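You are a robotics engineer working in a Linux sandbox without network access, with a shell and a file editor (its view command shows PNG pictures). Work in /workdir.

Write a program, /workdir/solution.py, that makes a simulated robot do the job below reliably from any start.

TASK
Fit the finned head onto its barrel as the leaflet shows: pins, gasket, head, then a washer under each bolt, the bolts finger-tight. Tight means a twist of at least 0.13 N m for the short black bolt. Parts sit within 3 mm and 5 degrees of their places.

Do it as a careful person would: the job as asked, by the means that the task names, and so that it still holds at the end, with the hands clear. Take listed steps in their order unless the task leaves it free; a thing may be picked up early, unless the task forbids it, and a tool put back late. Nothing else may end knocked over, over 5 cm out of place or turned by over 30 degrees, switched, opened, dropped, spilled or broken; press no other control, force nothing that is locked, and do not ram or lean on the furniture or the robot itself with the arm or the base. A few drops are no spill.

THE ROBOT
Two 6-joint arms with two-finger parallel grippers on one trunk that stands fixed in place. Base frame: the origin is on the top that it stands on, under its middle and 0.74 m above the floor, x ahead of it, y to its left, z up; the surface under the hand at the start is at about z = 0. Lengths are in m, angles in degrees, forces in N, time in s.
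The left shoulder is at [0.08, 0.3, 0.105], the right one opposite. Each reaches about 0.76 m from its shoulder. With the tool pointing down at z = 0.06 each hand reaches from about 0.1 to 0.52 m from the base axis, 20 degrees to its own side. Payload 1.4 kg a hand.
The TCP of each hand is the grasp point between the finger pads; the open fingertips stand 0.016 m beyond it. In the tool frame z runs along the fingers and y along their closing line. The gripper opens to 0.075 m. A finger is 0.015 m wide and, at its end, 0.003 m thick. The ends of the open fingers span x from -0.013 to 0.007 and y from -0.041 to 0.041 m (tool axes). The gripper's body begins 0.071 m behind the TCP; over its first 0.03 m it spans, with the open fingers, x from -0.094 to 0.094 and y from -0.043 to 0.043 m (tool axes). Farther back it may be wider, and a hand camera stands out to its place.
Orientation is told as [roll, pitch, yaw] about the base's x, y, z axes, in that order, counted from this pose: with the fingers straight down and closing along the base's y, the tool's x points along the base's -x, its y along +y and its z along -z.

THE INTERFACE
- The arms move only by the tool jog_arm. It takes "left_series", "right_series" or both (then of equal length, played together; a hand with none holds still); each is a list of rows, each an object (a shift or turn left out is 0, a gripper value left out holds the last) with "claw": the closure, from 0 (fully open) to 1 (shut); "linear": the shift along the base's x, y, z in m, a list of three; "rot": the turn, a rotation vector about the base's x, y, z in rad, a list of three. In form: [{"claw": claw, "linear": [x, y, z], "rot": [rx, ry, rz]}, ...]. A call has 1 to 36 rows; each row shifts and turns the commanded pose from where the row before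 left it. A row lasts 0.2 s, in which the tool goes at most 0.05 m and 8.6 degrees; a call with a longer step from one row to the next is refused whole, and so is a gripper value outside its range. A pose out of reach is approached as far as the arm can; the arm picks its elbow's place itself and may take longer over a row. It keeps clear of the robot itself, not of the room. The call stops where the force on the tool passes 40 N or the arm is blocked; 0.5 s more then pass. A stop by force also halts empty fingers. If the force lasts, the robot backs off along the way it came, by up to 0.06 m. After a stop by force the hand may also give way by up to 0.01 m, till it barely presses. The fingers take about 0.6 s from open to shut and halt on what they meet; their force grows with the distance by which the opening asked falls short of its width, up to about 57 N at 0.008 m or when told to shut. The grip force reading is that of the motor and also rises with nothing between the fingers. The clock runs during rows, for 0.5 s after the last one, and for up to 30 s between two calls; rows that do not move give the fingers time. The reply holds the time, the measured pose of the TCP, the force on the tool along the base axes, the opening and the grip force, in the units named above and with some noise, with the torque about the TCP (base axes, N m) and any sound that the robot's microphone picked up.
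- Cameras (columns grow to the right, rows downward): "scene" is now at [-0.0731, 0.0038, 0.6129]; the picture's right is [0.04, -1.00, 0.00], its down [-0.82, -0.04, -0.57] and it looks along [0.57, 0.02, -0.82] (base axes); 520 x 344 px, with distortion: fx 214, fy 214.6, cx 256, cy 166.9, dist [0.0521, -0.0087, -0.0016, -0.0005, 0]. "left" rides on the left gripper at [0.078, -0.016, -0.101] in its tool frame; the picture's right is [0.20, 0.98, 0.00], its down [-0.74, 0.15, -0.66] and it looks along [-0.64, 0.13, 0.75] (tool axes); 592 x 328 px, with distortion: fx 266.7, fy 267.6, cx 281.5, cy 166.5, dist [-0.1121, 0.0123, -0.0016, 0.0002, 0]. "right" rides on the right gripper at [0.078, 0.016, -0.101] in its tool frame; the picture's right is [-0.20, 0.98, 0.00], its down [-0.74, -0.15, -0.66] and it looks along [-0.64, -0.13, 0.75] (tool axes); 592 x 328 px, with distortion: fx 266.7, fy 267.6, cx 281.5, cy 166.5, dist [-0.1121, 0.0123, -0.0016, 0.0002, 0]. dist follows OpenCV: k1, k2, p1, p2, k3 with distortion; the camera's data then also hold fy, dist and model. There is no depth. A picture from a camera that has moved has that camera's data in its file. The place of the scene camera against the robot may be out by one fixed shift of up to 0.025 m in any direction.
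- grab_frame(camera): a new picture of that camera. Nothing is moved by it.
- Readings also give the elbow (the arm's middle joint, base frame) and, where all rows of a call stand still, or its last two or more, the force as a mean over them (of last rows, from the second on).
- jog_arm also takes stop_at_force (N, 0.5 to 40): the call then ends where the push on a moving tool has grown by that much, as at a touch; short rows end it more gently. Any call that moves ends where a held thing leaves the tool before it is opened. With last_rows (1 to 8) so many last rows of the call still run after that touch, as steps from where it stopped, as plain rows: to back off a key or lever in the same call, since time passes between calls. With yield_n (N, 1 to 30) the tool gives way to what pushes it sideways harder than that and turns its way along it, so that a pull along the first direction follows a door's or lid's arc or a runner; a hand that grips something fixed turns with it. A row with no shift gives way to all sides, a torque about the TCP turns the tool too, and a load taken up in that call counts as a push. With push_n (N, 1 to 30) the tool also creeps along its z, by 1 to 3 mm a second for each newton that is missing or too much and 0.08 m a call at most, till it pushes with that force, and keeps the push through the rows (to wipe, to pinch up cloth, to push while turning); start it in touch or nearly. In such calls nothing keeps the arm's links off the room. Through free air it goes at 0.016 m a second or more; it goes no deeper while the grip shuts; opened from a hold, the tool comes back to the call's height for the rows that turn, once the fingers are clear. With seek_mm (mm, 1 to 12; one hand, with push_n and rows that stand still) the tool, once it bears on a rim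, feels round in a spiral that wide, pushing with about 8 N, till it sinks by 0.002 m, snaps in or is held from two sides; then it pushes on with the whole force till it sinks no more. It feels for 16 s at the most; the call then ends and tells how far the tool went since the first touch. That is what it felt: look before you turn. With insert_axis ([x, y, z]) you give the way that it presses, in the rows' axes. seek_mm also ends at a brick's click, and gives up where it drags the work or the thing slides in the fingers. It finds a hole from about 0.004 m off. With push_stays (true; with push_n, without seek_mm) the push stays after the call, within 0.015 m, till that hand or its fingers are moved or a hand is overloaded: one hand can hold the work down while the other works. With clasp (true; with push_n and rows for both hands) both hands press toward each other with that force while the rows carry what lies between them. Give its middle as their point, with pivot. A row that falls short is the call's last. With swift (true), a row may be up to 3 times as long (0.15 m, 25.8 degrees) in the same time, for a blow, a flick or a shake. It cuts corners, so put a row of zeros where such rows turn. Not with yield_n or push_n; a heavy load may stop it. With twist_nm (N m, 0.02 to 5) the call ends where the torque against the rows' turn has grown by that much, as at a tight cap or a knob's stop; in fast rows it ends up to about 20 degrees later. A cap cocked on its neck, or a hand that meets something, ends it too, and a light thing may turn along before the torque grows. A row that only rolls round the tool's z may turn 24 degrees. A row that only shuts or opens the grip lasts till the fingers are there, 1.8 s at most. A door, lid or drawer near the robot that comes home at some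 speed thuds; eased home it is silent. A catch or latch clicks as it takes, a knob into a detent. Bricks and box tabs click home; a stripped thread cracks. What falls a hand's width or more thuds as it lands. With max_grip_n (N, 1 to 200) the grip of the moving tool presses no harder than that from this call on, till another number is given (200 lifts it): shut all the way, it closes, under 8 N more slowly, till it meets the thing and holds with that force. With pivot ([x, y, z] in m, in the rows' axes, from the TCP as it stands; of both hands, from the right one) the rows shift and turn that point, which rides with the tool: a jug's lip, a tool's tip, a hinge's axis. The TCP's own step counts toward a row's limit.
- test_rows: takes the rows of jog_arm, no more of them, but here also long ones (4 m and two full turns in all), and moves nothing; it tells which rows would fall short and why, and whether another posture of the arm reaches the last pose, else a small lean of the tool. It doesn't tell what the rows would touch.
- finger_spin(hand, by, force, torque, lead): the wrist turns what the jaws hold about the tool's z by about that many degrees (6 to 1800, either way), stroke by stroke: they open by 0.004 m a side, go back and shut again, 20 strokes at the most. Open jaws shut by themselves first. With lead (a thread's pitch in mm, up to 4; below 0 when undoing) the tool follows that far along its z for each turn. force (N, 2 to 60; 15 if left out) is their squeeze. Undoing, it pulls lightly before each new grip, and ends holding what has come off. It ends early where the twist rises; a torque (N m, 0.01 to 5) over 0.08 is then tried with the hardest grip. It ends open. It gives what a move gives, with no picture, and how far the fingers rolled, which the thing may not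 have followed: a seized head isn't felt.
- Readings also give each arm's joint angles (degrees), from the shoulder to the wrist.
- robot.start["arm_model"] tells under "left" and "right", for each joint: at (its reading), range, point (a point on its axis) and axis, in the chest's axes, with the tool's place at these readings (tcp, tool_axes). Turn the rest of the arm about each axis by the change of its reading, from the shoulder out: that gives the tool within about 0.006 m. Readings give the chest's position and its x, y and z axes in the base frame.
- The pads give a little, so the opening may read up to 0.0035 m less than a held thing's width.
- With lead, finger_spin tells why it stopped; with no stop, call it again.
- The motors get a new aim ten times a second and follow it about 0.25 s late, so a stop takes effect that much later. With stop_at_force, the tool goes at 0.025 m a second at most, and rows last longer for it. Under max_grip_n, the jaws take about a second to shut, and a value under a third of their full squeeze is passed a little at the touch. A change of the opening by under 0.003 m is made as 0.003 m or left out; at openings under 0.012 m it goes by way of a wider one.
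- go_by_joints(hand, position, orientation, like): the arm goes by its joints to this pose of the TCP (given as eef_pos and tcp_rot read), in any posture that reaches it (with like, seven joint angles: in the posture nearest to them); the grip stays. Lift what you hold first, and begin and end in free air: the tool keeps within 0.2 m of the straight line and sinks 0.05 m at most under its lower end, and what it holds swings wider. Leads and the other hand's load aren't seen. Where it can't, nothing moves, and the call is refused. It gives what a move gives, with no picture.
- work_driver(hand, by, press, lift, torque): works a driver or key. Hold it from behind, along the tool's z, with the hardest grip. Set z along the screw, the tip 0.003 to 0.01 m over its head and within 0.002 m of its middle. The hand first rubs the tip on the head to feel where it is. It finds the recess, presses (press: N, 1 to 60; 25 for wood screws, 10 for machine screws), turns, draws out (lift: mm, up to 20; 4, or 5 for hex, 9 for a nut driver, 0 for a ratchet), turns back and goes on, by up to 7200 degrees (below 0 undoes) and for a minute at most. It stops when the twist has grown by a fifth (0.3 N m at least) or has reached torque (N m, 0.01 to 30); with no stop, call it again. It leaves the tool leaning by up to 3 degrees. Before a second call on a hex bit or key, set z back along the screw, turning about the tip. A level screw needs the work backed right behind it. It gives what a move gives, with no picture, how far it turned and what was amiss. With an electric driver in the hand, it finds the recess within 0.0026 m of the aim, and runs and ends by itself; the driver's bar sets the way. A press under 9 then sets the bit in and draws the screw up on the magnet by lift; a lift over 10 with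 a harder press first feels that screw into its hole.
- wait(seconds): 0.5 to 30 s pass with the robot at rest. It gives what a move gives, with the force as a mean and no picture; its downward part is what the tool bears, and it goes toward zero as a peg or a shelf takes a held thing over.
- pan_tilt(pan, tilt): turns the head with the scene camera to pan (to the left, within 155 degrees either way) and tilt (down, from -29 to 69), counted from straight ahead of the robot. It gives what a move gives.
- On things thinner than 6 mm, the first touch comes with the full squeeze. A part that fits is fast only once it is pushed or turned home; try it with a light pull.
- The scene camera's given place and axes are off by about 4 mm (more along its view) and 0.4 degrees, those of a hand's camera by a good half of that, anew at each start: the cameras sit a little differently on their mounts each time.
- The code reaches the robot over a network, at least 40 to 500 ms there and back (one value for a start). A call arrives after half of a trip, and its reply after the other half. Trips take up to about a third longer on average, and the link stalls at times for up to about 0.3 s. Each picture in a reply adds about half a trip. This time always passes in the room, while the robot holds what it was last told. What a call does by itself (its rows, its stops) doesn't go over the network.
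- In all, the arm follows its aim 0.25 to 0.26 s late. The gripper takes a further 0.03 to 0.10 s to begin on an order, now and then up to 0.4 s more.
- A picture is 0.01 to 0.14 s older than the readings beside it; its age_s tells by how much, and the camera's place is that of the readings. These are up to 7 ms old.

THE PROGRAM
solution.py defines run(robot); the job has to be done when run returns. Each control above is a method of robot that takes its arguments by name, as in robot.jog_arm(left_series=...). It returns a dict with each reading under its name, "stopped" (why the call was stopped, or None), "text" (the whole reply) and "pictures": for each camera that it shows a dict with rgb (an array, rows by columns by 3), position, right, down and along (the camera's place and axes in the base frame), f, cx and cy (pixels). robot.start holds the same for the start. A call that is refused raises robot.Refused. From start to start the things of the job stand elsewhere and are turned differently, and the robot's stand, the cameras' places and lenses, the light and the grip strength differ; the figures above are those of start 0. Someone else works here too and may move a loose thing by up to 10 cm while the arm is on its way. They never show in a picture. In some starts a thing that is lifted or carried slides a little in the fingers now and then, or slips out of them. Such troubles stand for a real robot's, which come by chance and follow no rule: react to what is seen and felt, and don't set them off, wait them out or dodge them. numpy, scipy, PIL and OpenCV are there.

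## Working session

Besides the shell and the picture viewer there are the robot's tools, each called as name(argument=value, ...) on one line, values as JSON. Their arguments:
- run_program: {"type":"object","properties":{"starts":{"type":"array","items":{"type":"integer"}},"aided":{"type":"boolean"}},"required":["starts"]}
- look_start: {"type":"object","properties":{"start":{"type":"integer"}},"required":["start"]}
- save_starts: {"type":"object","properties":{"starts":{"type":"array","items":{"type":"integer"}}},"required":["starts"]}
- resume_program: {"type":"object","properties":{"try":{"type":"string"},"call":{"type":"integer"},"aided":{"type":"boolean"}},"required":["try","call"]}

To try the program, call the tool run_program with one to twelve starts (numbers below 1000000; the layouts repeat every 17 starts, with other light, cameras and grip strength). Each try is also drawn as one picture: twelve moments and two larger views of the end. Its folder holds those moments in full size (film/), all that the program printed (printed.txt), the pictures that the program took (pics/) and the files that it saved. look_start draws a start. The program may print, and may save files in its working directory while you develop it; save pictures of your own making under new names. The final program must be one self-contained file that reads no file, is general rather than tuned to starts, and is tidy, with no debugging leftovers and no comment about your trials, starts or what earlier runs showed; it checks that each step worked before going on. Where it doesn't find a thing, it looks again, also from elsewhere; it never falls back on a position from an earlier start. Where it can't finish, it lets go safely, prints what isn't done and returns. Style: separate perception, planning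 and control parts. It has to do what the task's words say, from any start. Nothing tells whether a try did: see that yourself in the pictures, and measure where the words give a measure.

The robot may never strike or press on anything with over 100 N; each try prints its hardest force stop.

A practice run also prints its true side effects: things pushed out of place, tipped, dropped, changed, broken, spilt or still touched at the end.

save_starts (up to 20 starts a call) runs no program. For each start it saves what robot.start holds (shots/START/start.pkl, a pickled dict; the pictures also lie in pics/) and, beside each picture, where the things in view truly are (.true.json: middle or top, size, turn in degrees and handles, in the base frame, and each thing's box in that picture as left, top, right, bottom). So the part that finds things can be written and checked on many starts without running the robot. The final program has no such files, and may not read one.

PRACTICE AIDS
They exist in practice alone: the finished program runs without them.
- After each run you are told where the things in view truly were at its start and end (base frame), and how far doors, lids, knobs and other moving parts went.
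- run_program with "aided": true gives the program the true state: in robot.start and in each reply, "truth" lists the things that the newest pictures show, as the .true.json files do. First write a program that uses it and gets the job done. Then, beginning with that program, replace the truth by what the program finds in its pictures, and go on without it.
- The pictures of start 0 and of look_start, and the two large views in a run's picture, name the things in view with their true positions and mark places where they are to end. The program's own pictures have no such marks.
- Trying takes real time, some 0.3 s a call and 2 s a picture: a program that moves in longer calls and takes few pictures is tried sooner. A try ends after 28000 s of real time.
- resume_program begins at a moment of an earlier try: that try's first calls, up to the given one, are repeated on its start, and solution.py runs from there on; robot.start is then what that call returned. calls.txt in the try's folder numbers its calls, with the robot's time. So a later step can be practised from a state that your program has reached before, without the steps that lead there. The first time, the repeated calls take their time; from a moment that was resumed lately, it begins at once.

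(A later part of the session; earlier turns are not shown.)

```bash
cd /workdir/dev; cat m/i_job.py
```

```text
# ---------------------------------------------------------------- control: the job

GRIP_FORCE = {"pin": 35, "gasket": 35, "head": 200, "washer": 22, "bolt": 45}
# How many millimetres from its mark a part may be when it is lowered, and where else it is tried if it doesn't go in.
AIM_SLACK = {"pin": 0.6, "gasket": 0.5, "head": 0.5, "washer": 0.6, "bolt": 0.6}
OTHER_AIMS = np.array([(0, 0), (0, 0), (1.3, 0), (-1.3, 0), (0, 1.3), (0, -1.3)]) * MM
EMPTY_WIDTH, WIDTH_SLACK, SPIN_GRIP, WASHER_SHORT = 0.004, 0.0034, 25, 0.0006
# The twists that tell of a bolt's coming home and that prove it tight in spite of the joints' friction,
# and the turn by which its thread is used up.
RISING_TWIST, TIGHT_TWIST, USUAL_TURN = 0.125, 0.3, 1700


class Job(Workplace):
    """Fits the parts one by one, and checks each."""

    def __init__(self, robot):
        super().__init__(robot)
        self.tried, self.taken_from, self.watching_from = {}, None, None
        self.turned = [0] * len(BOLT_HOLES)

    # -- taking a part

    def is_on_stack(self, part):
        return self.bench.is_over_stack(part.middle)

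    def best_plan(self, parts, goal, tried, squeeze):
        """Of some parts, the one that is easiest to bring to a goal and the plan for it, or None."""
        options = [(part, [GripPlanner(arm, part.name, goal, self.obstacles(arm, [part], PARKED, squeeze), tried)
                           for arm in self.nearer_first(part.pose[:3, 3])]) for part in parts]
        searches = [(part, functools.partial(planner.transfer, part.pose)) for part, planners in options for planner in planners]
        searches += [(part, functools.partial(planner.detour, part.pose, self.homes.get(part.name), onward))
                     for part, planners in options for planner in planners for onward in planners]
        best, limit = None, 25
        for part, search_under in searches:
            plan = search_under(limit)
            if plan:
                best, limit = (part, plan), plan.cost - 0.3
        return best

    def plan(self, name, seat, tried):
        """The loose part to bring to a seat next, and the plan for it; if need be, the hand squeezes past tall things."""
        goal = self.bench["barrel"].pose @ seat
        parts = [part for part in self.bench.all(name) if self.is_on_stack(part)] or self.bench.all(name)
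        best = self.best_plan(parts, goal, tried, 0.0) or self.best_plan(parts, goal, tried, 0.0035)
        if best is None:
            self.lose(parts[0])
            raise Trouble(f"no grip reaches the {name}")
        say('PLAN', name, best[1].arm.side, 'cost %.1f' % best[1].cost, 'detour' * (best[1].rest is not None), 'at', best[0].middle * 1e3, 'tilt %.0f -> %.0f' % tuple(np.arcsin(-(p @ best[1].grip.pose)[2, 0]) / DEG for p in (best[1].start, best[1].goal)))  # DEV
        return best

    def look_again(self, part, pictures):
        """Where pictures from close by show a loose part to be now, or None."""
        if part.name in FRONTS:
            shape, leeway = self.bench.shape(part), spread(4, 1.5)
            fit = track(pictures, part.pose, shape, leeway, (8, 6, 4, 3, 2, 2))
            fit = fit if fit.score > 0.7 else locate(pictures[-1], [part.pose], shape, 40)
            say('   look', part.name, 'score %.2f shown %.2f' % (fit.score, fit.shown), untwist(inv(part.pose) @ fit.pose) / U6)  # DEV
            return fit.pose if fit.score > 0.6 and fit.shown > 0.25 else None
        core, others = place(part.pose, CORES[part.name]), self.bench.blocks([part])
        pictures = [picture for picture in pictures if in_sight(picture.pose[:3, 3], core, others).mean() > 0.3]
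        if not pictures:     # it is hidden, so only the fingers can tell
            say('   hidden')  # DEV
            return part.pose
        found = PartFinder(part.name, pictures, self.bench, self.is_on_stack(part)).confirm(part.pose)
        return found and found.pose

    def lose(self, part):
        """Notes that a part isn't where it was taken to be."""
        self.bench.things.remove(part)
        self.bench.disproved.append(part)
        if part.trust > 0.75:
            self.last_seen[part.name] = part.middle

    def approach(self, part, plan):
        """Brings the open hand round a part, looking twice on the way; tells whether the plan still holds."""
        arm, grip, pictures = plan.arm, plan.grip, []
        landmarks = [thing for thing in self.bench.all(*LANDMARKS[:1 if self.is_on_stack(part) else None]) if thing is not part]
        back = plan.start[:3, 2] if part.name == "gasket" else Z     # a gasket may lean on something
        self.go(arm, arm.kin.solve(shift(*HOVER * back) @ plan.start @ grip.open_pose, 0.5), width=max(grip.opening, 0.045))
        for height in (0.022, 0):
            pictures.append(self.aligned_picture(arm, landmarks)[0])
            pose = self.look_again(part, pictures)
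            if pose is None:
                self.withdraw(arm)
                self.lose(part)
                raise Trouble(f"a {part.name} isn't where it was")
            part.pose = pose
            start = min(like_poses(part.name, pose), key=lambda p: norm(p - plan.start))
            change, plan.start = gap(plan.start, start), start
            if norm(change[:3]) > 0.005 or norm(change[3:]) > 10 * DEG:
                self.withdraw(arm)
                return False
            hand = start @ grip.open_pose
            if height:
                arm.slide(shift(*height * back) @ hand, 0.3, width=grip.opening)
        arm.settle(shift(*(arm.pose - hand)[:3, 3] @ back * back) @ hand, slack=1.2, height_slack=4, twist_slack=3, rounds=4)
        arm.slide(hand)
        if norm(gap(hand, arm.pose)[:3]) < 0.009:
            arm.settle(hand, slack=1.0, height_slack=0.9, twist_slack=3, rounds=4)
        say('   at grip', gap(hand, arm.pose) / U6, 'F', arm.force)  # DEV
        if norm(gap(hand, arm.pose)[:3]) > 0.0045:
            raise Trouble(f"the hand doesn't get to the {part.name}")
        return True

    def take(self, part, plan):
        arm, grip = plan.arm, plan.grip
        if grip in FLAT_GRIPS:
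            arm.lower(0.003)
            say('   touched down', gap(plan.start @ grip.pose, arm.pose) / U6, 'F', arm.force)  # DEV
        arm.grip(0, GRIP_FORCE[part.name])
        if part.name == "washer" and arm.width > grip.width + WIDTH_SLACK / 2:     # it has caught the boss as well
            arm.grip(grip.opening)
            arm.settle(shift(0, 0, 0.0013) @ arm.pose, slack=1.2, height_slack=0.5, rounds=4)
            arm.grip(0, GRIP_FORCE[part.name])
        say('   gripped', arm.width)  # DEV
        if abs(arm.width - grip.width) > WIDTH_SLACK:
            arm.grip(grip.opening)
            self.withdraw(arm)
            self.lose(part)
            raise Trouble(f"the fingers didn't close on the {part.name} as planned")
        self.bench.things.remove(part)
        self.calibration.forget(part)
        self.bench.disproved += [copy.copy(part)] * (part.name == "bolt" and not lies(part.pose))
        offset = place(inv(arm.pose) @ plan.start @ grip.pose, PINCH) - PINCH
        plan.held = part.pose = shift(offset[0], 0, offset[2]) @ inv(grip.pose)
        arm.part, part.trust, self.taken_from = part, 1.0, plan.start
        arm.rise(HOVER)
        self.check_hold(arm)

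    @staticmethod
    def check_hold(arm):
        if arm.width < EMPTY_WIDTH:
            raise Trouble(f"the {arm.part.name} has slipped out of the fingers")

    def let_go(self, arm, opening, height=0.0):
        """Opens the hand; the part counts as missing till it is seen again."""
        part, arm.part = arm.part, None
        part.pose = arm.pose @ part.pose
        self.last_seen[part.name] = part.middle
        arm.rest()
        arm.grip(opening)
        if height:
            arm.rise(height)
        return part

    def set_down(self, arm, hand, opening):
        """Carries the part in hand to where it rests when the hand has a certain pose, and lets go of it."""
        self.go(arm, arm.kin.solve(shift(0, 0, HOVER) @ hand, 0))
        self.check_hold(arm)
        self.aligned_picture(arm, self.bench.all(*LANDMARKS), [block.corners() for block in arm.part.blocks(arm.pose)])
        arm.slide(shift(0, 0, 0.006) @ hand)
        arm.settle(shift(0, 0, 0.006) @ hand, slack=1.5, rounds=3)
        arm.lower(0.009)
        return self.let_go(arm, opening, HOVER)

    def lay_down(self, plan):
        """Lays the part in hand on the free spot of a detour."""
        part = self.set_down(plan.arm, plan.goal @ inv(plan.held), plan.grip.opening)
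        part.pose = shift(*(part.middle - Thing(part.name, plan.rest).middle)[:2]) @ plan.rest
        self.bench.things.append(part)

    def fetch(self, name, seat, tried):
        """Takes a part in hand in such a way that it can be fitted; gives the plan."""
        for _ in range(6):
            part, plan = self.plan(name, seat, tried)
            tried.append(plan)
            if self.approach(part, plan):
                self.take(part, plan)
                if plan.rest is None:
                    return plan
                self.lay_down(plan)
            tried.pop()
        raise Trouble(f"no hold was got on a {name}")

    # -- fitting it

    def post_watcher(self, arm, hand):
        """Sets the other arm's camera where it will see the part in hand over the stack, across this hand's own view.

        Where there is no room for it, the part is fitted without.
        """
        watcher, part = arm.partner, arm.part
        postures = [arm.kin.solve(shift(0, 0, up) @ hand, 0) for up in (0, 0.025)]
        marks = place(hand @ part.pose, marks_of(part.name)[:None if part.name in FRONTS else 3])
        own_eye, here = place(hand, arm.kin.mount[:3, 3]), watcher.kin.true(watcher.q) @ watcher.kin.mount

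        def liking(camera):
            rays = unit((marks.mean(0) - [camera[:3, 3], own_eye]) * (1, 1, 0))
            return (part.name not in FRONTS) * abs(np.cross(*rays)[2]) + 0.12 * np.allclose(camera, here)

        def allowed(q):
            return all(min(self.apart(watcher, q, other_q), self.apart(arm, other_q, q)) > 0.022 for other_q in postures)
        cover = arm_blocks(arm.kin, postures[0], arm.width) + self.bench.blocks()
        drawn_back = arm.kin.solve(shift(*0.08 * unit((arm.kin.base - hand[:3, 3])[:2]), 0.03) @ hand)
        for waiting in (arm.q, drawn_back, PARKED):
            if waiting is drawn_back and (waiting is None or self.room(arm).round_all(waiting) < 0.02):
                continue
            say('   waiting', waiting) if waiting is drawn_back or waiting is PARKED else 0  # DEV
            with contextlib.suppress(NoRoom):
                self.go(arm, waiting)
                hulls = arm.hulls() + [block.corners() for block in part.blocks(arm.pose)]
                self.view_stack(watcher, marks, cover, hulls, liking, allowed)
                self.watching_from = watcher.q
                return

    def stack_pictures(self, arm, part):
        """The picture that a hand takes of a part over the stack, and the other hand's if that is watching."""
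        watcher, hulls = arm.partner, [block.corners() for block in part.blocks()]
        pictures = [arm.picture() if part.name in FRONTS else self.aligned_picture(arm, [self.bench["barrel"]], hulls)[0]]
        if self.watching_from is not None and np.abs(watcher.q - self.watching_from).max() < 3:
            body = [block.corners() for block in arm_blocks(arm.kin, arm.q, arm.width)[4:6]]
            pictures.append(watcher.picture().without(arm.hulls() + body))
        return pictures

    def measure(self, plan, fit_part=True):
        """Sets the hand's pose right by the stack, and finds how the part sits in the hand."""
        arm, part = plan.arm, plan.arm.part
        self.check_hold(arm)
        pictures = self.stack_pictures(arm, Thing(part.name, arm.pose @ part.pose))
        if not fit_part:
            return
        shape, first = self.bench.shape(Thing(part.name, arm.pose @ plan.held)), pictures[:1 if part.name in FRONTS else 2]
        fit = fit_in_hand(first, arm.pose, plan.held, shape)
        if fit.score < 0.6:
            slipped = fit_slipped(first, arm.pose, plan.held, shape)
            say('   slipped?', 'support %.2f -> %.2f' % (fit.support, slipped.support), untwist(inv(plan.held) @ slipped.pose) / U6)  # DEV
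            if slipped.support > fit.support + 0.12:
                fit, plan.held = slipped, slipped.pose
        if fit.score < (0.5 if part.name in FRONTS else 0.28):
            raise Trouble(f"the {part.name} isn't seen in the hand")
        if part.name in FRONTS:
            say('   own fit %.2f %.2f' % (fit.score, fit.shown), untwist(inv(plan.held) @ fit.pose) / U6)  # DEV
            plan.held = fit.pose
            fit = track(pictures[-1:], arm.pose @ fit.pose, shape, spread(1.5, 0.4), (4, 3, 2, 2))
            fit.pose = inv(arm.pose) @ fit.pose
        part.pose = fit.pose if fit.score > 0.5 else plan.held
        say('   measure', part.name, 'score %.2f shown %.2f' % (fit.score, fit.shown), untwist(inv(plan.held) @ fit.pose) / U6, dev_miss(Thing(part.name, arm.pose @ part.pose)))  # DEV

    def line_up(self, plan, mark):
        """Brings the part to a mark over its seat, by what the cameras see."""
        arm, part = plan.arm, plan.arm.part
        slack = AIM_SLACK[part.name]
        for _ in range(5):
            if not arm.settle(mark @ inv(part.pose), part.pose[:3, 3], slack, 1.2, 0.45 if part.name in FRONTS else 6):
                arm.lower(-0.003)
                mark = shift(0, 0, 0.001) @ mark
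            self.measure(plan, fit_part=part.name != "pin")
            miss = gap(arm.pose @ part.pose, mark) / spread(1, 1)
            say('   miss', miss, dev_miss(Thing(part.name, arm.pose @ part.pose)))  # DEV
            if norm(miss[:2]) < slack + 0.15 and abs(miss[2]) < 2 and norm(miss[3:5]) < 2 and (part.name not in FRONTS or abs(miss[5]) < 0.6):
                return
        if norm(miss[:2]) > 2:
            raise Trouble(f"the {part.name} can't be brought over its seat")

    @staticmethod
    def bring_down(plan):
        """Lowers the part in hand into its seat, feeling for the way where it catches; tells whether it is in."""
        arm, part = plan.arm, plan.arm.part
        entry, release = FITTING[part.name]

        def height():
            return (arm.pose @ part.pose - plan.goal)[2, 3]

        def aside():
            return norm((arm.pose @ part.pose - plan.goal)[:2, 3])

        def is_in():
            return height() < max(release + 0.0035, entry - 0.009) and aside() < 0.007
        is_bolt = part.name == "bolt"
        if is_bolt:     # step by step, since it drags its washer along if it is pressed down beside the hole
            arm.lower(height() - entry + 0.007)
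            say('   entered to %.1f' % (height() * 1e3), 'F', arm.force, (arm.pose @ part.pose - plan.goal)[:2, 3] * 1e3)  # DEV
            if height() > entry - 0.003:
                return False
            arm.lower(0.007)
            say('   further to %.1f' % (height() * 1e3), 'F', arm.force, (arm.pose @ part.pose - plan.goal)[:2, 3] * 1e3)  # DEV
        if not is_bolt or is_in():
            arm.lower(height() - max(release, entry - 0.014) + 0.0035)
            say('   lowered to %.1f' % (height() * 1e3), 'F', arm.force, (arm.pose @ part.pose - plan.goal)[:2, 3] * 1e3, arm.width)  # DEV
        for _ in range(2):
            if part.name != "gasket" and not is_in() and aside() < (0.003 if is_bolt else 0.005):
                arm.feel_for_hole()
                say('   sought to %.1f' % (height() * 1e3), (arm.pose @ part.pose - plan.goal)[:2, 3] * 1e3, arm.width)  # DEV
        if not is_in():
            return False
        if height() > release + 0.0035:
            arm.rise(release - height())
        return True

    def fit_in(self, plan, hole):
        """Carries the part in hand to its seat, lowers it in and lets go."""
        arm, part = plan.arm, plan.arm.part
        entry = FITTING[part.name][0]

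        def hand(height):
            return shift(0, 0, entry + height) @ plan.goal @ inv(part.pose)
        self.watching_from = None
        if part.name != "washer":
            self.post_watcher(arm, hand(0.004))
        self.go(arm, arm.kin.solve(hand(0.022), 0), speed=0.5 if part.name == "head" else 0.7)
        for aside in OTHER_AIMS:
            self.measure(plan)
            dev_fault(part.name)  # DEV
            overhang = -place(inv(part.pose), np.vstack(both_fingers(FINGER_EDGE, arm.width)))[:, 2].min()
            height = max(0.0035, 0.0026 + overhang) if part.name == "washer" else 0.0035
            arm.slide(hand(height + 0.001))
            mark = plan.goal @ shift(*aside, entry + height)
            if part.name == "washer":
                say('   height %.1f' % (height * 1e3))  # DEV
                mark[:2, 3] += WASHER_SHORT * unit((arm.pose @ arm.kin.mount - mark)[:2, 3])
                mark[:2, 3] += DEV.get('off', 0) * unit(RANDOM.normal(size=2)) * (len(self.tried.get(("washer", hole), [])) < 2)  # DEV
            if part.name == "bolt": mark[:2, 3] += DEV.get('boff', 0) * unit(RANDOM.normal(size=2)) * (DEV.setdefault(('b', hole), part) is part and not DEV.get(('c', hole))); DEV['c', hole] = 1  # DEV
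            self.line_up(plan, mark)
            if part.name == "washer" or self.bring_down(plan):
                return self.let_go(arm, plan.grip.opening, 0.04)
            arm.rise((hand(0.022) - arm.pose)[2, 3])
            if part.name == "bolt":
                self.follow_washer(plan, hole)
        raise Trouble(f"the {part.name} doesn't go in")

    def follow_washer(self, plan, hole):
        """Aims the bolt in hand anew at its washer, which it may have pushed."""
        washer, seat = self.fitted("washer", hole), self.seat("washer", hole)
        pose = find_on_stack(self.stack_pictures(plan.arm, Thing("bolt", plan.arm.pose @ plan.arm.part.pose)), "washer", seat)
        if not is_seated("washer", pose, seat):
            raise Trouble("a washer has been pushed aside")
        washer.pose = shift(*(inv(seat) @ pose)[:2, 3]) @ SEATS["washer"][hole]
        plan.goal[:2, 3] = pose[:2, 3]

    def seat(self, name, hole):
        return self.bench["barrel"].pose @ SEATS[name][hole]

    def accept(self, name, hole, pose):
        """Counts a part as fitted if it has been seen on its seat; tells whether it has."""
        if not is_seated(name, pose, self.seat(name, hole)):
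            return False
        aside = (inv(self.seat(name, hole)) @ pose)[:2, 3] * (name == "washer")
        self.bench["barrel"].fitted.append(Thing(name, shift(*aside) @ SEATS[name][hole]))
        return True

    def glance_at_seat(self, arm, name, hole):
        """Tells whether the cameras, from where they are, see a part on its seat."""
        pictures = self.stack_pictures(arm, Thing(name, self.seat(name, hole)))
        return self.accept(name, hole, find_on_stack(pictures[-1:] if name in FRONTS else pictures, name, self.seat(name, hole)))

    def look_at_seat(self, name, hole):
        """Tells whether a part is on its seat, as seen from two sides; notes one that is elsewhere on the stack."""
        pictures = self.seat_pictures(Thing(name, self.seat(name, hole)))
        pose = find_on_stack(pictures, name, self.seat(name, hole))
        if self.accept(name, hole, pose):
            return True
        if pose is not None:
            self.bench.things.append(Thing(name, pose))
        elif name not in FRONTS:
            self.note_parts(name, pictures, self.bench["barrel"].pose[:3, 3], 0.065, on_stack=True)
        return False

    # -- mishaps

    def withdraw(self, arm):
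        """Lifts a hand clear of what is round it."""
        for _ in range(3):
            if self.room(arm).round_all(arm.q) > 0.012:
                return
            try:
                arm.rise(0.03)
            except Trouble:
                arm.travel([Room.lifted(arm.q, 5)])

    def put_away(self, arm):
        """Sets the part in hand down where it was taken from or, if that was a rack's hole, on a free spot."""
        part = arm.part
        hands = [self.taken_from @ inv(part.pose)] if part.name not in RACK_HOLES or lies(self.taken_from) else []
        for spot, _ in GripPlanner(arm, part.name, None, self.obstacles(arm)).free_spots() if part.name not in FRONTS else []:
            hand = turn(2, azimuth(arm.kin, spot) - azimuth(arm.kin, arm.pose[:3, 3])) @ arm.pose
            points = np.vstack([*(block.corners() for block in part.blocks(hand)), place(hand, FINGER_EDGE)])
            hands.append(shift(*spot - np.r_[place(hand, PINCH)[:2], points[:, 2].min()]) @ hand)
        hand = next((hand for hand in hands if all(arm.kin.solve(shift(0, 0, up) @ hand, 1) is not None for up in (0, HOVER))), None)
        if hand is None:
            raise Trouble(f"there is no place to put the {part.name} down")
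        rest = hand @ part.pose
        self.set_down(arm, hand, min(arm.width + 0.012, OPEN_WIDTH))
        if part.name not in FRONTS:
            self.bench.things.append(Thing(part.name, rest))

    def recover(self):
        """Frees the hands after a mishap."""
        for arm in self.arms:
            if arm.part:
                arm.rest()
            if arm.part and arm.width < EMPTY_WIDTH:
                self.let_go(arm, 0.02)
            elif not arm.part and arm.is_shut:
                arm.grip(arm.width + 0.012)
            self.withdraw(arm)
            if arm.part:
                self.put_away(arm)
        if self.doubts_barrel:
            self.doubts_barrel = False
            self.find_barrel_again()

    # -- one part after the other

    def fitted(self, name, hole):
        return min((part for part in self.bench["barrel"].fitted if part.name == name),
                   key=lambda part: norm((part.pose - SEATS[name][hole])[:3, 3]))

    def aim_for(self, name, hole):
        """Where a part is brought down: a bolt has to pass its washer, which may lie a little aside."""
        aside = (self.fitted("washer", hole).pose - SEATS[name][hole])[:2, 3] if name == "bolt" else np.zeros(2)
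        return shift(*aside - unit(aside) * min(norm(aside) / 2, 0.0006)) @ SEATS[name][hole]

    def check_washer(self, hole):
        """Sets a washer right again if a bolt has pushed it aside."""
        self.bench["barrel"].fitted.remove(self.fitted("washer", hole))
        self.last_seen["washer"] = self.seat("washer", hole)[:3, 3]
        self.persist(self.fit_part, "washer", hole, tries=5)

    def fit_part(self, name, hole):
        """Makes one try at fitting a part."""
        tried = self.tried.setdefault((name, hole), [])
        if self.missing(name) and self.bench.is_over_stack(self.last_seen[name]) and self.look_at_seat(name, hole):
            return
        if self.missing(name):
            (self.search_for_plate if name in FRONTS else self.search_for)(name)
        if name == "bolt" and tried and not any(map(self.is_on_stack, self.bench.all(name))):
            self.check_washer(hole)
        plan = self.fetch(name, self.aim_for(name, hole), tried)
        self.fit_in(plan, hole)
        if not (self.glance_at_seat(plan.arm, name, hole) or self.look_at_seat(name, hole)):
            raise Trouble(f"the {name} isn't on its seat")

    # -- turning the bolts

    def plan_strokes(self, bolt, top):
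        """The arm that turns a bolt best, its hand's lean, and the headings at which each stroke begins and ends."""
        barrel = self.bench["barrel"]
        barrel.fitted.remove(bolt)
        plans = [(*spinning(arm.kin, self.obstacles(arm, other_at=PARKED), top), arm) for arm in self.arms]
        barrel.fitted.append(bolt)
        cost, *strokes, arm = min(plans, key=lambda plan: plan[0])
        if not strokes:
            raise Failure("no arm can turn a bolt")
        say('SPIN', arm.side, 'cost %.1f' % cost, strokes[0], strokes[1] - strokes[2])  # DEV
        return arm, *strokes

    def tighten(self, hole):
        """Turns a bolt down stroke by stroke; near the end of its thread, each stroke feels for the twist."""
        barrel, bolt = self.bench["barrel"], self.fitted("bolt", hole)
        tight = shift(0, 0, -LOOSE_BOLT_RISE) @ SEATS["bolt"][hole]
        top = place(barrel.pose @ tight, BOLT_LENGTH * Z)
        arm, lean, first, last = self.plan_strokes(bolt, top)

        def hand(heading, up=0.0):
            return spin_pose(top + Z * (up + max(LOOSE_BOLT_RISE - self.turned[hole] / 360 * THREAD_LEAD, 0)), heading, lean)

        def stroke(step):
            return [arm.solve(hand(heading)) for heading in np.linspace(first, last, round((first - last) / step) + 1)]
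        self.park(arm.partner)
        self.go(arm, arm.kin.solve(hand(first, 0.03), 0), width=SPIN_OPENING)
        self.doubts_barrel = not self.aligned_picture(arm, [barrel])[1]
        arm.slide(hand(first))
        near_end = self.turned[hole] > 0
        while True:
            arm.settle(hand(first), slack=2.5, height_slack=2, twist_slack=8, rounds=3)
            if near_end and self.feels_tight(arm, stroke(6)):
                break
            self.turned[hole] += first - last
            if not near_end:
                arm.sweep(stroke(15), 0, SPIN_GRIP)
            say('   stroke', '%.0f' % self.turned[hole], 'w', arm.width, 'Tz', arm.torque[2], (place(arm.pose, PINCH) - place(hand(last), PINCH)) * 1e3, 'F', arm.force)  # DEV
            if not self.holds_bolt(arm):
                raise Trouble("the fingers don't hold the bolt's head")
            if self.turned[hole] > 2 * USUAL_TURN:
                self.turned[hole] = 0
                raise Trouble("a bolt doesn't get tight")
            near_end = arm.torque[2] > RISING_TWIST or self.turned[hole] + first - last > USUAL_TURN
            arm.sweep(stroke(15)[::-1], SPIN_OPENING)
        arm.grip(SPIN_OPENING)
        arm.rise(0.04)
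        bolt.pose = tight
        down = Thing("bolt", barrel.pose @ tight)
        if (stands_proud(self.stack_pictures(arm, down), down.pose)
                and stands_proud(self.seat_pictures(Thing("bolt", shift(0, 0, 0.015) @ down.pose)), down.pose)):
            raise Trouble("a bolt is stuck before it is down")

    @staticmethod
    def holds_bolt(arm):
        return 0.013 < arm.width < 0.022

    def feels_tight(self, arm, way):
        """Turns a bolt in small steps with a firm grip; tells whether the twist rises as at a tight bolt."""
        arm.grip(0, GRIP_FORCE["bolt"])
        for last, q in zip(way, way[1:]):
            arm.run([arm.dragging(q, q - last)] * 2)
            say('      twist', arm.torque[2], arm.width)  # DEV
            if arm.torque[2] > TIGHT_TWIST and self.holds_bolt(arm):
                arm.rest()
                return True
        return False

    # -- the whole job

    def persist(self, step, *arguments, tries=3):
        """Tries a step till it works."""
        for attempt in range(tries):
            try:
                if attempt:
                    self.recover()
                return step(*arguments)
            except Failure:
                raise
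            except Exception as trouble:
                print(f"trying again, because {trouble}")
                dev_retry(True)  # DEV
        raise Failure("it went wrong again and again")

    def clear_hands(self):
        """Lets go of all, and takes the hands out of the way."""
        self.recover()
        for arm in self.arms:
            self.park(arm)


def run(robot):
    job = Job(robot)
    steps = [("look at the hands", job.look_at_hands), ("find the parts", lambda: job.persist(job.survey))]
    steps += [(f"fit {name} {hole + 1}", functools.partial(job.persist, job.fit_part, name, hole, tries=10))
              for name in ("pin", "gasket", "head", "washer", "bolt") for hole in range(len(SEATS[name]))]
    steps += [(f"tighten bolt {hole + 1}", functools.partial(job.persist, job.tighten, hole, tries=5)) for hole in (0, 2, 1, 3)]
    try:
        while steps:
            steps[0][1]()
            steps.pop(0)
    except Exception as failure:
        print(f"giving up, because {failure}")
    try:
        job.persist(job.clear_hands)
    except Failure:
        steps.append(("clear the hands", None))
    print("not done: " + ", ".join(name for name, _ in steps) if steps else "the job is done")
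```

```bash
cd /workdir/dev; cat m/h_work.py
```

```text
# ---------------------------------------------------------------- control: moving about and looking

LANDMARKS = ("barrel", "gasket", "head", "gasket board", "bolt board")
SEARCH_TILES = [*box_corners((0.28, 0.46), (-0.42, -0.21, 0, 0.21, 0.42), [0]), *box_corners([0.08], (-0.08, 0.08), [0])]
SMALL_THINGS_LAYER = Block.on(np.eye(4), 0.3, 0, 0, 0.07, 1, 1)


class Workplace:
    """Both arms at the table: leads them about, and finds out with their cameras what is where."""

    def __init__(self, robot):
        self.robot = robot
        self.arms = [Arm(robot, side) for side in ("left", "right")]
        self.arms[0].partner, self.arms[1].partner = self.arms[::-1]
        self.calibration = Calibration([arm.kin for arm in self.arms])
        self.bench, self.scene_offset, self.posts = Bench(), np.zeros(3), {}
        self.homes, self.last_seen, self.doubts_barrel = {}, {}, False

    def nearer_first(self, point):
        return sorted(self.arms, key=lambda arm: norm(point - arm.kin.base))

    def obstacles(self, arm, but=(), other_at=None, squeeze=0.0):
        other, blocks = arm.partner, self.bench.blocks(but)
        for block in blocks:
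            block.margin = -squeeze if squeeze and block.top > 0.07 else 0.0
        return [TABLE, MAST, *arm_blocks(other.kin, other.q if other_at is None else other_at, other.width, ARMS_APART), *blocks]

    def room(self, arm, width=0.0):
        load = arm.part and np.vstack([block.corners() for block in arm.part.blocks()])
        return Room(arm.kin, [*self.obstacles(arm), SMALL_THINGS_LAYER], max(arm.width, width), load)

    def apart(self, arm, q, other_q):
        """How much room an arm has from the other one."""
        other = arm.partner
        return Room(arm.kin, arm_blocks(other.kin, other_q, other.width, ARMS_APART), arm.width).round_all(q)

    def go(self, arm, q, **options):
        """Leads an arm through free air; sends the other one to its rest if that is in the way."""
        if np.abs(q - arm.q).max() < 1.5:
            return
        other, width = arm.partner, max(arm.width, options.get("width") or 0)
        if other.part is None and self.apart(arm, q, other.q) < 0.015:
            self.park(other)
        try:
            way = self.room(arm, width).route(arm.q, q)
        except NoRoom:
            if other.part is None and np.abs(other.q - PARKED).max() > 5:
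                other.travel(self.room(other).route(other.q, PARKED, thorough=True))
            way = self.room(arm, width).route(arm.q, q, thorough=True)
        arm.travel(way, **options)

    def park(self, arm):
        self.go(arm, PARKED)

    def aligned_picture(self, arm, things, hulls=()):
        """A picture by which the hand's pose has been set right against known things, and whether that worked."""
        picture = arm.picture()
        leeway = spread(2, 0.4) if things == [self.bench["barrel"]] else spread(0.8, 0.2)
        correction = self.bench.register(picture.without(hulls), things, leeway)
        if correction is not None:
            picture.pose, arm.fix = correction @ picture.pose, correction @ arm.fix
        return picture, correction is not None

    # -- the large things

    def scene_pictures(self):
        for pan, tilt in ((0, 55), (25, 60), (-25, 60), (0, 42)):
            self.robot.pan_tilt(pan=pan, tilt=tilt)
            picture = Picture(self.robot.grab_frame(camera="scene")["pictures"]["scene"])
            picture.pose = shift(*self.scene_offset) @ picture.pose
            yield picture

    def find_from_afar(self, names):
        """Finds large things roughly with the scene camera, whose place is set right by what is known."""
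        poses, shapes = {}, {**SHAPES, **{thing.name: thing.outline for thing in self.bench.things}}
        for picture in self.scene_pictures():
            known = [thing for thing in self.bench.all(*LANDMARKS) if thing.name not in names]
            if known:
                correction = self.bench.register(picture, known, spread(6, 0.4))
                picture.pose = picture.pose if correction is None else correction @ picture.pose
            elif "barrel" not in poses:
                barrel = find_large(picture, "barrel", shapes["barrel"], poses)
                self.scene_offset[2] = 0 if barrel is None else DECK_Z - barrel[2, 3]
                picture.pose = shift(*self.scene_offset) @ picture.pose
            for name in names:
                pose = None if name in poses else find_large(picture, name, shapes[name], poses)
                if pose is not None:
                    poses[name] = upright(*pose[:2, 3], LEVELS[name], yaw_of(pose))
            if len(poses) == len(names):
                return poses
        raise Trouble("not found: " + ", ".join(name for name in names if name not in poses))

    def fit_large(self, picture, thing):
        shape = self.bench.shape(thing)
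        if self.calibration.count(kin=picture.kin) < 2:
            return locate(picture, [thing.pose], shape, 56)
        fit = track([picture], thing.pose, shape, spread(3, 0.7), (5, 4, 3, 2, 2))
        if fit.score > 0.75 and self.calibration.count(thing=thing):
            return fit
        poses = [thing.pose @ turn(2, yaw) for yaw in (-4, -2, 0, 2, 4)]
        anew = locate_level(picture, poses, shape, 28, spread((10, 10, 3), (0.7, 0.7, 3)))
        return anew if anew.score > fit.score + 0.05 else fit

    def sight(self, picture, things):
        """Fits the large things that a hand's picture shows; gives those that were found."""
        found = []
        for thing in things:
            eye, others = picture.pose[:3, 3], self.bench.blocks([thing])
            edges = place(thing.pose, thing.outline(place(inv(thing.pose), eye))[:, :3])
            least = 0.35 if "board" in thing.name else 0.5
            if norm(eye - thing.pose[:3, 3]) > 0.42 or view_of(picture, picture.pose, edges, others).mean() < least:
                continue
            fit = self.fit_large(picture, thing)
            fit.score < 0.7 and say(thing.name, 'score %.2f shown %.2f' % (fit.score, fit.shown), untwist(inv(thing.pose) @ fit.pose) / U6)  # DEV
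            if fit.score > 0.6 and fit.shown > 0.3:
                self.calibration.add(picture, thing, fit)
                found.append(thing)
                self.check_front(picture, thing, fit)
        return found

    def check_front(self, picture, thing, fit):
        if thing.name in FRONTS and not thing.fitted:
            exact = copy.copy(picture)
            exact.pose = thing.pose @ inv(self.calibration.sightings[-1][3])
            thing.front_evidence += front_evidence(exact, thing, self.bench.blocks([thing]))
            if thing.front_evidence < 0:
                self.calibration.turn_round(thing)

    def go_to_best(self, arm, views, merit, wanted, allowed=lambda q: True):
        """Takes the hand's camera to the best of some viewpoints that has room."""
        room = self.room(arm)
        ranked = [q for q, _ in sorted(views, key=lambda v: np.abs(v[0] - arm.q).max() / 4000 - merit(*v))]
        for need in (wanted, 0.7 * wanted):
            for q in itertools.islice((q for q in ranked if room.round_all(q) > need and allowed(q)), 4):
                try:
                    way = room.route(arm.q, q, need)
                except NoRoom:
                    continue
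                if np.abs(q - arm.q).max() > 1:
                    arm.travel(way)
                return
        raise NoRoom("no place to look from")

    def calibrate(self, arm):
        """Looks at the barrel from several postures, which shows how the arm differs from its readings."""
        barrel, pictures = self.bench["barrel"], []
        deck = place(barrel.pose, DECK_OUTLINE[::6, :3])
        views = [(q, camera) for q, camera in viewpoints(arm.kin, [barrel.pose[:3, 3]], (0.17, 0.27), (-10, 30))
                 if unit(camera[:3, 3] - barrel.pose[:3, 3])[2] > 0.6 and view_of(arm.lens, camera, deck, []).mean() > 0.9]
        for _ in range(6):
            first = not pictures
            self.go_to_best(arm, views, lambda q, _: self.calibration.gain(arm.kin, q, barrel) / 16
                            - first * norm(q[4:] - (90, 0)) / 300, (0.06, 0.04, 0.03)[len(pictures)])
            picture = arm.picture()
            views = [view for view in views if np.abs(view[0] - arm.q).max() > 10]
            if self.sight(picture, [barrel]):
                self.scene_offset[:2] = (barrel.pose - barrel.first_pose)[:2, 3]
                for thing in self.bench.things:
                    if not self.calibration.count(thing=thing):
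                        thing.pose = shift(*self.scene_offset[:2]) @ thing.first_pose
                if not first:
                    self.sight(picture, self.bench.all(*LANDMARKS[1:]))
                pictures.append(picture)
            if len(pictures) == 3:
                return pictures
        raise Trouble(f"the {arm.side} hand's camera doesn't find the barrel")

    def make_sure_of_front(self, thing):
        """Looks at a thing from further sides till it is plain which way its front points."""
        for arm in self.nearer_first(thing.pose[:3, 3]) * 2:
            if thing.front_evidence > 0.45 and self.calibration.count(thing=thing):
                return
            others = self.bench.blocks([thing])
            edges = place(thing.pose, thing.outline(Z)[::5, :3])

            def merit(_, camera):
                fronts = [front_view(arm.lens, camera, thing.pose @ turn(2, yaw), thing.name, others) for yaw in (0, 180)]
                return max(fronts) + 2 * min(view_of(arm.lens, camera, edges, others).mean(), 0.8)
            self.park(arm.partner)
            views = [view for view in viewpoints(arm.kin, [edges.mean(0)], (0.17, 0.3), (-10, 45))
                     if np.abs(view[0] - arm.q).max() > 15]
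            self.go_to_best(arm, views, merit, 0.03)
            self.sight(arm.picture(), self.bench.all(*LANDMARKS))
        if thing.front_evidence < 0.15:
            raise Trouble(f"the front of the {thing.name} can't be made out")

    def find_barrel_again(self):
        """Finds the barrel if it isn't where it was; it keeps what has been fitted to it."""
        for arm in self.arms:
            self.park(arm)
        old, pose = self.bench["barrel"], self.find_from_afar(["barrel"])["barrel"]
        if norm((pose - old.pose)[:2, 3]) > 0.01:
            barrel = Thing("barrel", min((pose, pose @ turn(2, 180)), key=lambda p: norm(p - old.pose)))
            barrel.fitted, barrel.front_evidence, self.posts = old.fitted, bool(old.fitted), {}
            self.bench.things[self.bench.things.index(old)] = barrel
            self.make_sure_of_front(barrel)

    def search_for_plate(self, name):
        """Looks for the gasket or the head: round where it was last, then wherever the scene camera sees its colour."""
        def spots():
            yield self.last_seen[name]
            for arm in self.arms:
                self.park(arm)
            yield from [spot for picture in self.scene_pictures() for spot in patches(picture, *PAINTS[name])[:1]]
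        for spot in spots():
            arm = self.nearer_first(spot)[0]
            self.park(arm.partner)
            with self.bench.supposing(Thing(name, self.bench["barrel"].pose @ SEATS[name][0])):
                pictures = self.comb(arm, shift(*spot[:2]), (0.04, 0.04), 3)
            self.align(pictures)
            pose = find_aslant(pictures, name)
            if pose is not None:
                self.bench.things.append(Thing(name, pose))
                return self.make_sure_of_front(self.bench[name])
        raise Trouble(f"the {name} isn't found")

    def view_stack(self, arm, marks, cover, hulls=(), liking=lambda camera: 0, allowed=lambda q: True, aligning=True):
        """A picture from a place where the hand's camera sees some points on or over the stack, and the stack to align it by."""
        barrel = self.bench["barrel"]
        stack, others = place(barrel.pose, barrel.outline(Z)[::8, :3]), self.bench.blocks([barrel]) * aligning
        if arm not in self.posts:
            self.posts[arm] = list(viewpoints(arm.kin, [barrel.pose[:3, 3] + 0.03 * Z], (0.16, 0.42), (-15, 55), 2500, 150))

        def shown(camera):
            return view_of(arm.lens, camera, marks, cover).mean(), view_of(arm.lens, camera, stack, others).mean()

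        def merit(_, camera):
            sight = marks.mean(0) - camera[:3, 3]
            return (2 * np.minimum(shown(camera), (1, 0.85)).sum() - 4 * max(norm(sight), 0.17)
                    - 2 * abs(unit(sight)[2] + 0.65) + liking(camera))
        views = self.posts[arm] + [(arm.q, arm.kin.true(arm.q) @ arm.kin.mount)]
        views = [(q, camera) for q, camera in views if min(shown(camera)) > 0.35]
        for _ in range(3):
            self.go_to_best(arm, views, merit, 0.03, allowed)
            picture, aligned = self.aligned_picture(arm, [barrel], hulls) if aligning else (arm.picture(), True)
            if aligned:
                say('   view merit %.2f' % merit(0, picture.pose), 'sight', marks.mean(0) - picture.pose[:3, 3])  # DEV
                return picture
            views = [view for view in views if np.abs(view[0] - arm.q).max() > 20]
        self.doubts_barrel = True
        raise Trouble("the barrel isn't where it was")

    def seat_pictures(self, part):
        """Pictures from two sides of a place on the stack where a part may be."""
        marks, cover = place(part.pose, marks_of(part.name)), self.bench.blocks()
        marks = marks[np.min([block.distance(marks) for block in cover], 0) > 0]
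        arm, pictures = self.nearer_first(part.middle)[0], []

        def liking(camera):
            return sum(2 * min(norm((camera - picture.pose)[:3, 3]) / 0.15, 1) for picture in pictures)
        with self.bench.supposing(part):
            self.park(arm.partner)
            for _ in range(2):
                pictures.append(self.view_stack(arm, marks, cover, liking=liking, aligning=part.name not in FRONTS))
        return pictures

    # -- the small parts

    def comb(self, arm, middle, half, count, pictures=(), calibrating=False):
        """Takes pictures till the table round a place has been seen from several sides."""
        grid = box_corners(*[np.arange(-h - 0.1, h + 0.101, 0.02) for h in half], [0])
        weights = np.exp(-norm(np.maximum(np.abs(grid[:, :2]) - half, 0), axis=1) / 0.08)
        spots, blocks, pictures = place(middle, grid), [MAST_FOOT, *self.bench.blocks()], list(pictures)
        tops = heights([block for thing in self.bench.all(*LANDMARKS) for block in thing.blocks()], spots)
        spots[:, 2] = tops + 0.012
        weights = weights * within_reach(spots) * np.where(tops > 0.037, 3, 1) * (tops < 0.0385)
        spots, weights = spots[weights > 0], weights[weights > 0]
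        coverage = Coverage(spots, weights, blocks)
        views = list(viewpoints(arm.kin, spots[weights > 0.5 * min(weights.max(), 1)], (0.2, 0.3), (-25, 15)))
        for picture in pictures:
            coverage.add(picture)
        for _ in range(count):
            self.go_to_best(arm, views, lambda _, camera: coverage.gain(arm.lens, camera), 0.03)
            pictures.append(arm.picture())
            if calibrating:
                self.sight(pictures[-1], self.bench.all(*LANDMARKS))
            coverage.add(pictures[-1])
        return pictures

    def align(self, pictures):
        for picture in pictures:
            picture.pose = picture.kin.true(picture.q) @ picture.kin.mount
            correction = self.bench.register(picture, self.bench.all(*LANDMARKS), spread(1.2, 0.3))
            picture.pose = picture.pose if correction is None else correction @ picture.pose

    def missing(self, name):
        """How many parts of a kind are neither fitted nor known to lie somewhere."""
        return len(SEATS[name]) - len(self.bench.known(name))

    def note_parts(self, name, pictures, middle, radius, on_stack=False, doubt=0.0):
        """Adds the parts that some pictures show round a place to what is known.

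        The doubt counts against each metre that a part would have gone from where one was last.
        """
        found = PartFinder(name, pictures, self.bench, on_stack).find(middle, radius)
        for known in self.bench.all(name):     # one that has been pushed by another may be taken for both
            alike = [part for part in found if part.trust > SURE and lies(part.pose) and overlap(part, known)]
            known.pose = alike[0].pose if len(alike) > 1 and lies(known.pose) else known.pose
        for part in found:
            part.trust -= 0.1 * sum(overlap(part, other) for other in self.bench.disproved if other.name == name)
            part.trust -= doubt * max(norm((part.middle - self.last_seen[name])[:2]) - 0.15, 0)
            rivals = self.bench.known(name) + self.bench.all("washer", "bolt") * (name == "pin")
            say('   candidate', name, '%.2f' % part.trust, part.middle * 1e3, 'L' * bool(lies(part.pose)), dev_miss(part)) if part.trust > 0.6 else None  # DEV
            if part.trust > SURE and self.missing(name) and not any(overlap(part, other) for other in rivals):
                self.bench.things.append(part)

    def search_for(self, name):
        """Looks for missing small parts: round where one was last, then all over the table."""
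        wanted, last_seen = self.missing(name), self.last_seen[name] * (1, 1, 0)
        tiles = sorted(SEARCH_TILES, key=lambda p: norm(p - last_seen))
        for doubt, middle in itertools.product((0.6, 0.0), [last_seen] * 2 + tiles):
            arm = self.nearer_first(middle)[0]
            self.park(arm.partner)
            pictures = self.comb(arm, shift(*middle), (0.09, 0.09), 4)
            self.align(pictures)
            self.note_parts(name, pictures, middle, 0.2, doubt=doubt)
            if self.missing(name) < wanted:
                return
        raise Failure(f"a {name} is nowhere to be found")

    def look_at_hands(self):
        """Finds how the cameras sit on the hands, and takes the arms out of the scene camera's view."""
        for arm in self.arms:
            self.calibration.see_fingers(arm.kin, arm.picture(self.robot.start["pictures"][arm.side]), arm.width)
            arm.travel([PARKED])
            self.calibration.see_fingers(arm.kin, arm.picture(), arm.width)
            arm.grip(0.026)
            arm.picture()

    def survey(self):
        """Calibrates the arms and finds everything."""
        for arm in self.arms:
            self.park(arm)
        self.scene_offset, self.posts = np.zeros(3), {}
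        poses = self.find_from_afar(list(LEVELS))
        self.bench.things = [Thing(name, poses[name]) for name in LEVELS]
        pictures = {}
        for arm, name in zip(self.arms, ("gasket board", "bolt board")):
            seen = self.calibrate(arm)
            pictures[name] = self.comb(arm, self.bench[name].pose, BODIES[name][0][4:], 6, seen, calibrating=True)
            self.park(arm)
            if not self.calibration.count(thing=self.bench[name]):
                raise Trouble(f"the hand's camera doesn't find the {name}")
        self.bench["leaflet"].pose = self.find_from_afar(["leaflet"])["leaflet"]
        for board, names in (("gasket board", ["pin"]), ("bolt board", ["washer", "bolt"])):
            self.align(pictures[board])
            for name in names:
                self.last_seen[name] = self.bench[board].pose[:3, 3]
                self.note_parts(name, pictures[board], self.last_seen[name], 0.26)
        for name in FRONTS:
            self.make_sure_of_front(self.bench[name])
        self.homes = {name: self.bench[name].pose for name in BORNE.values()}
```

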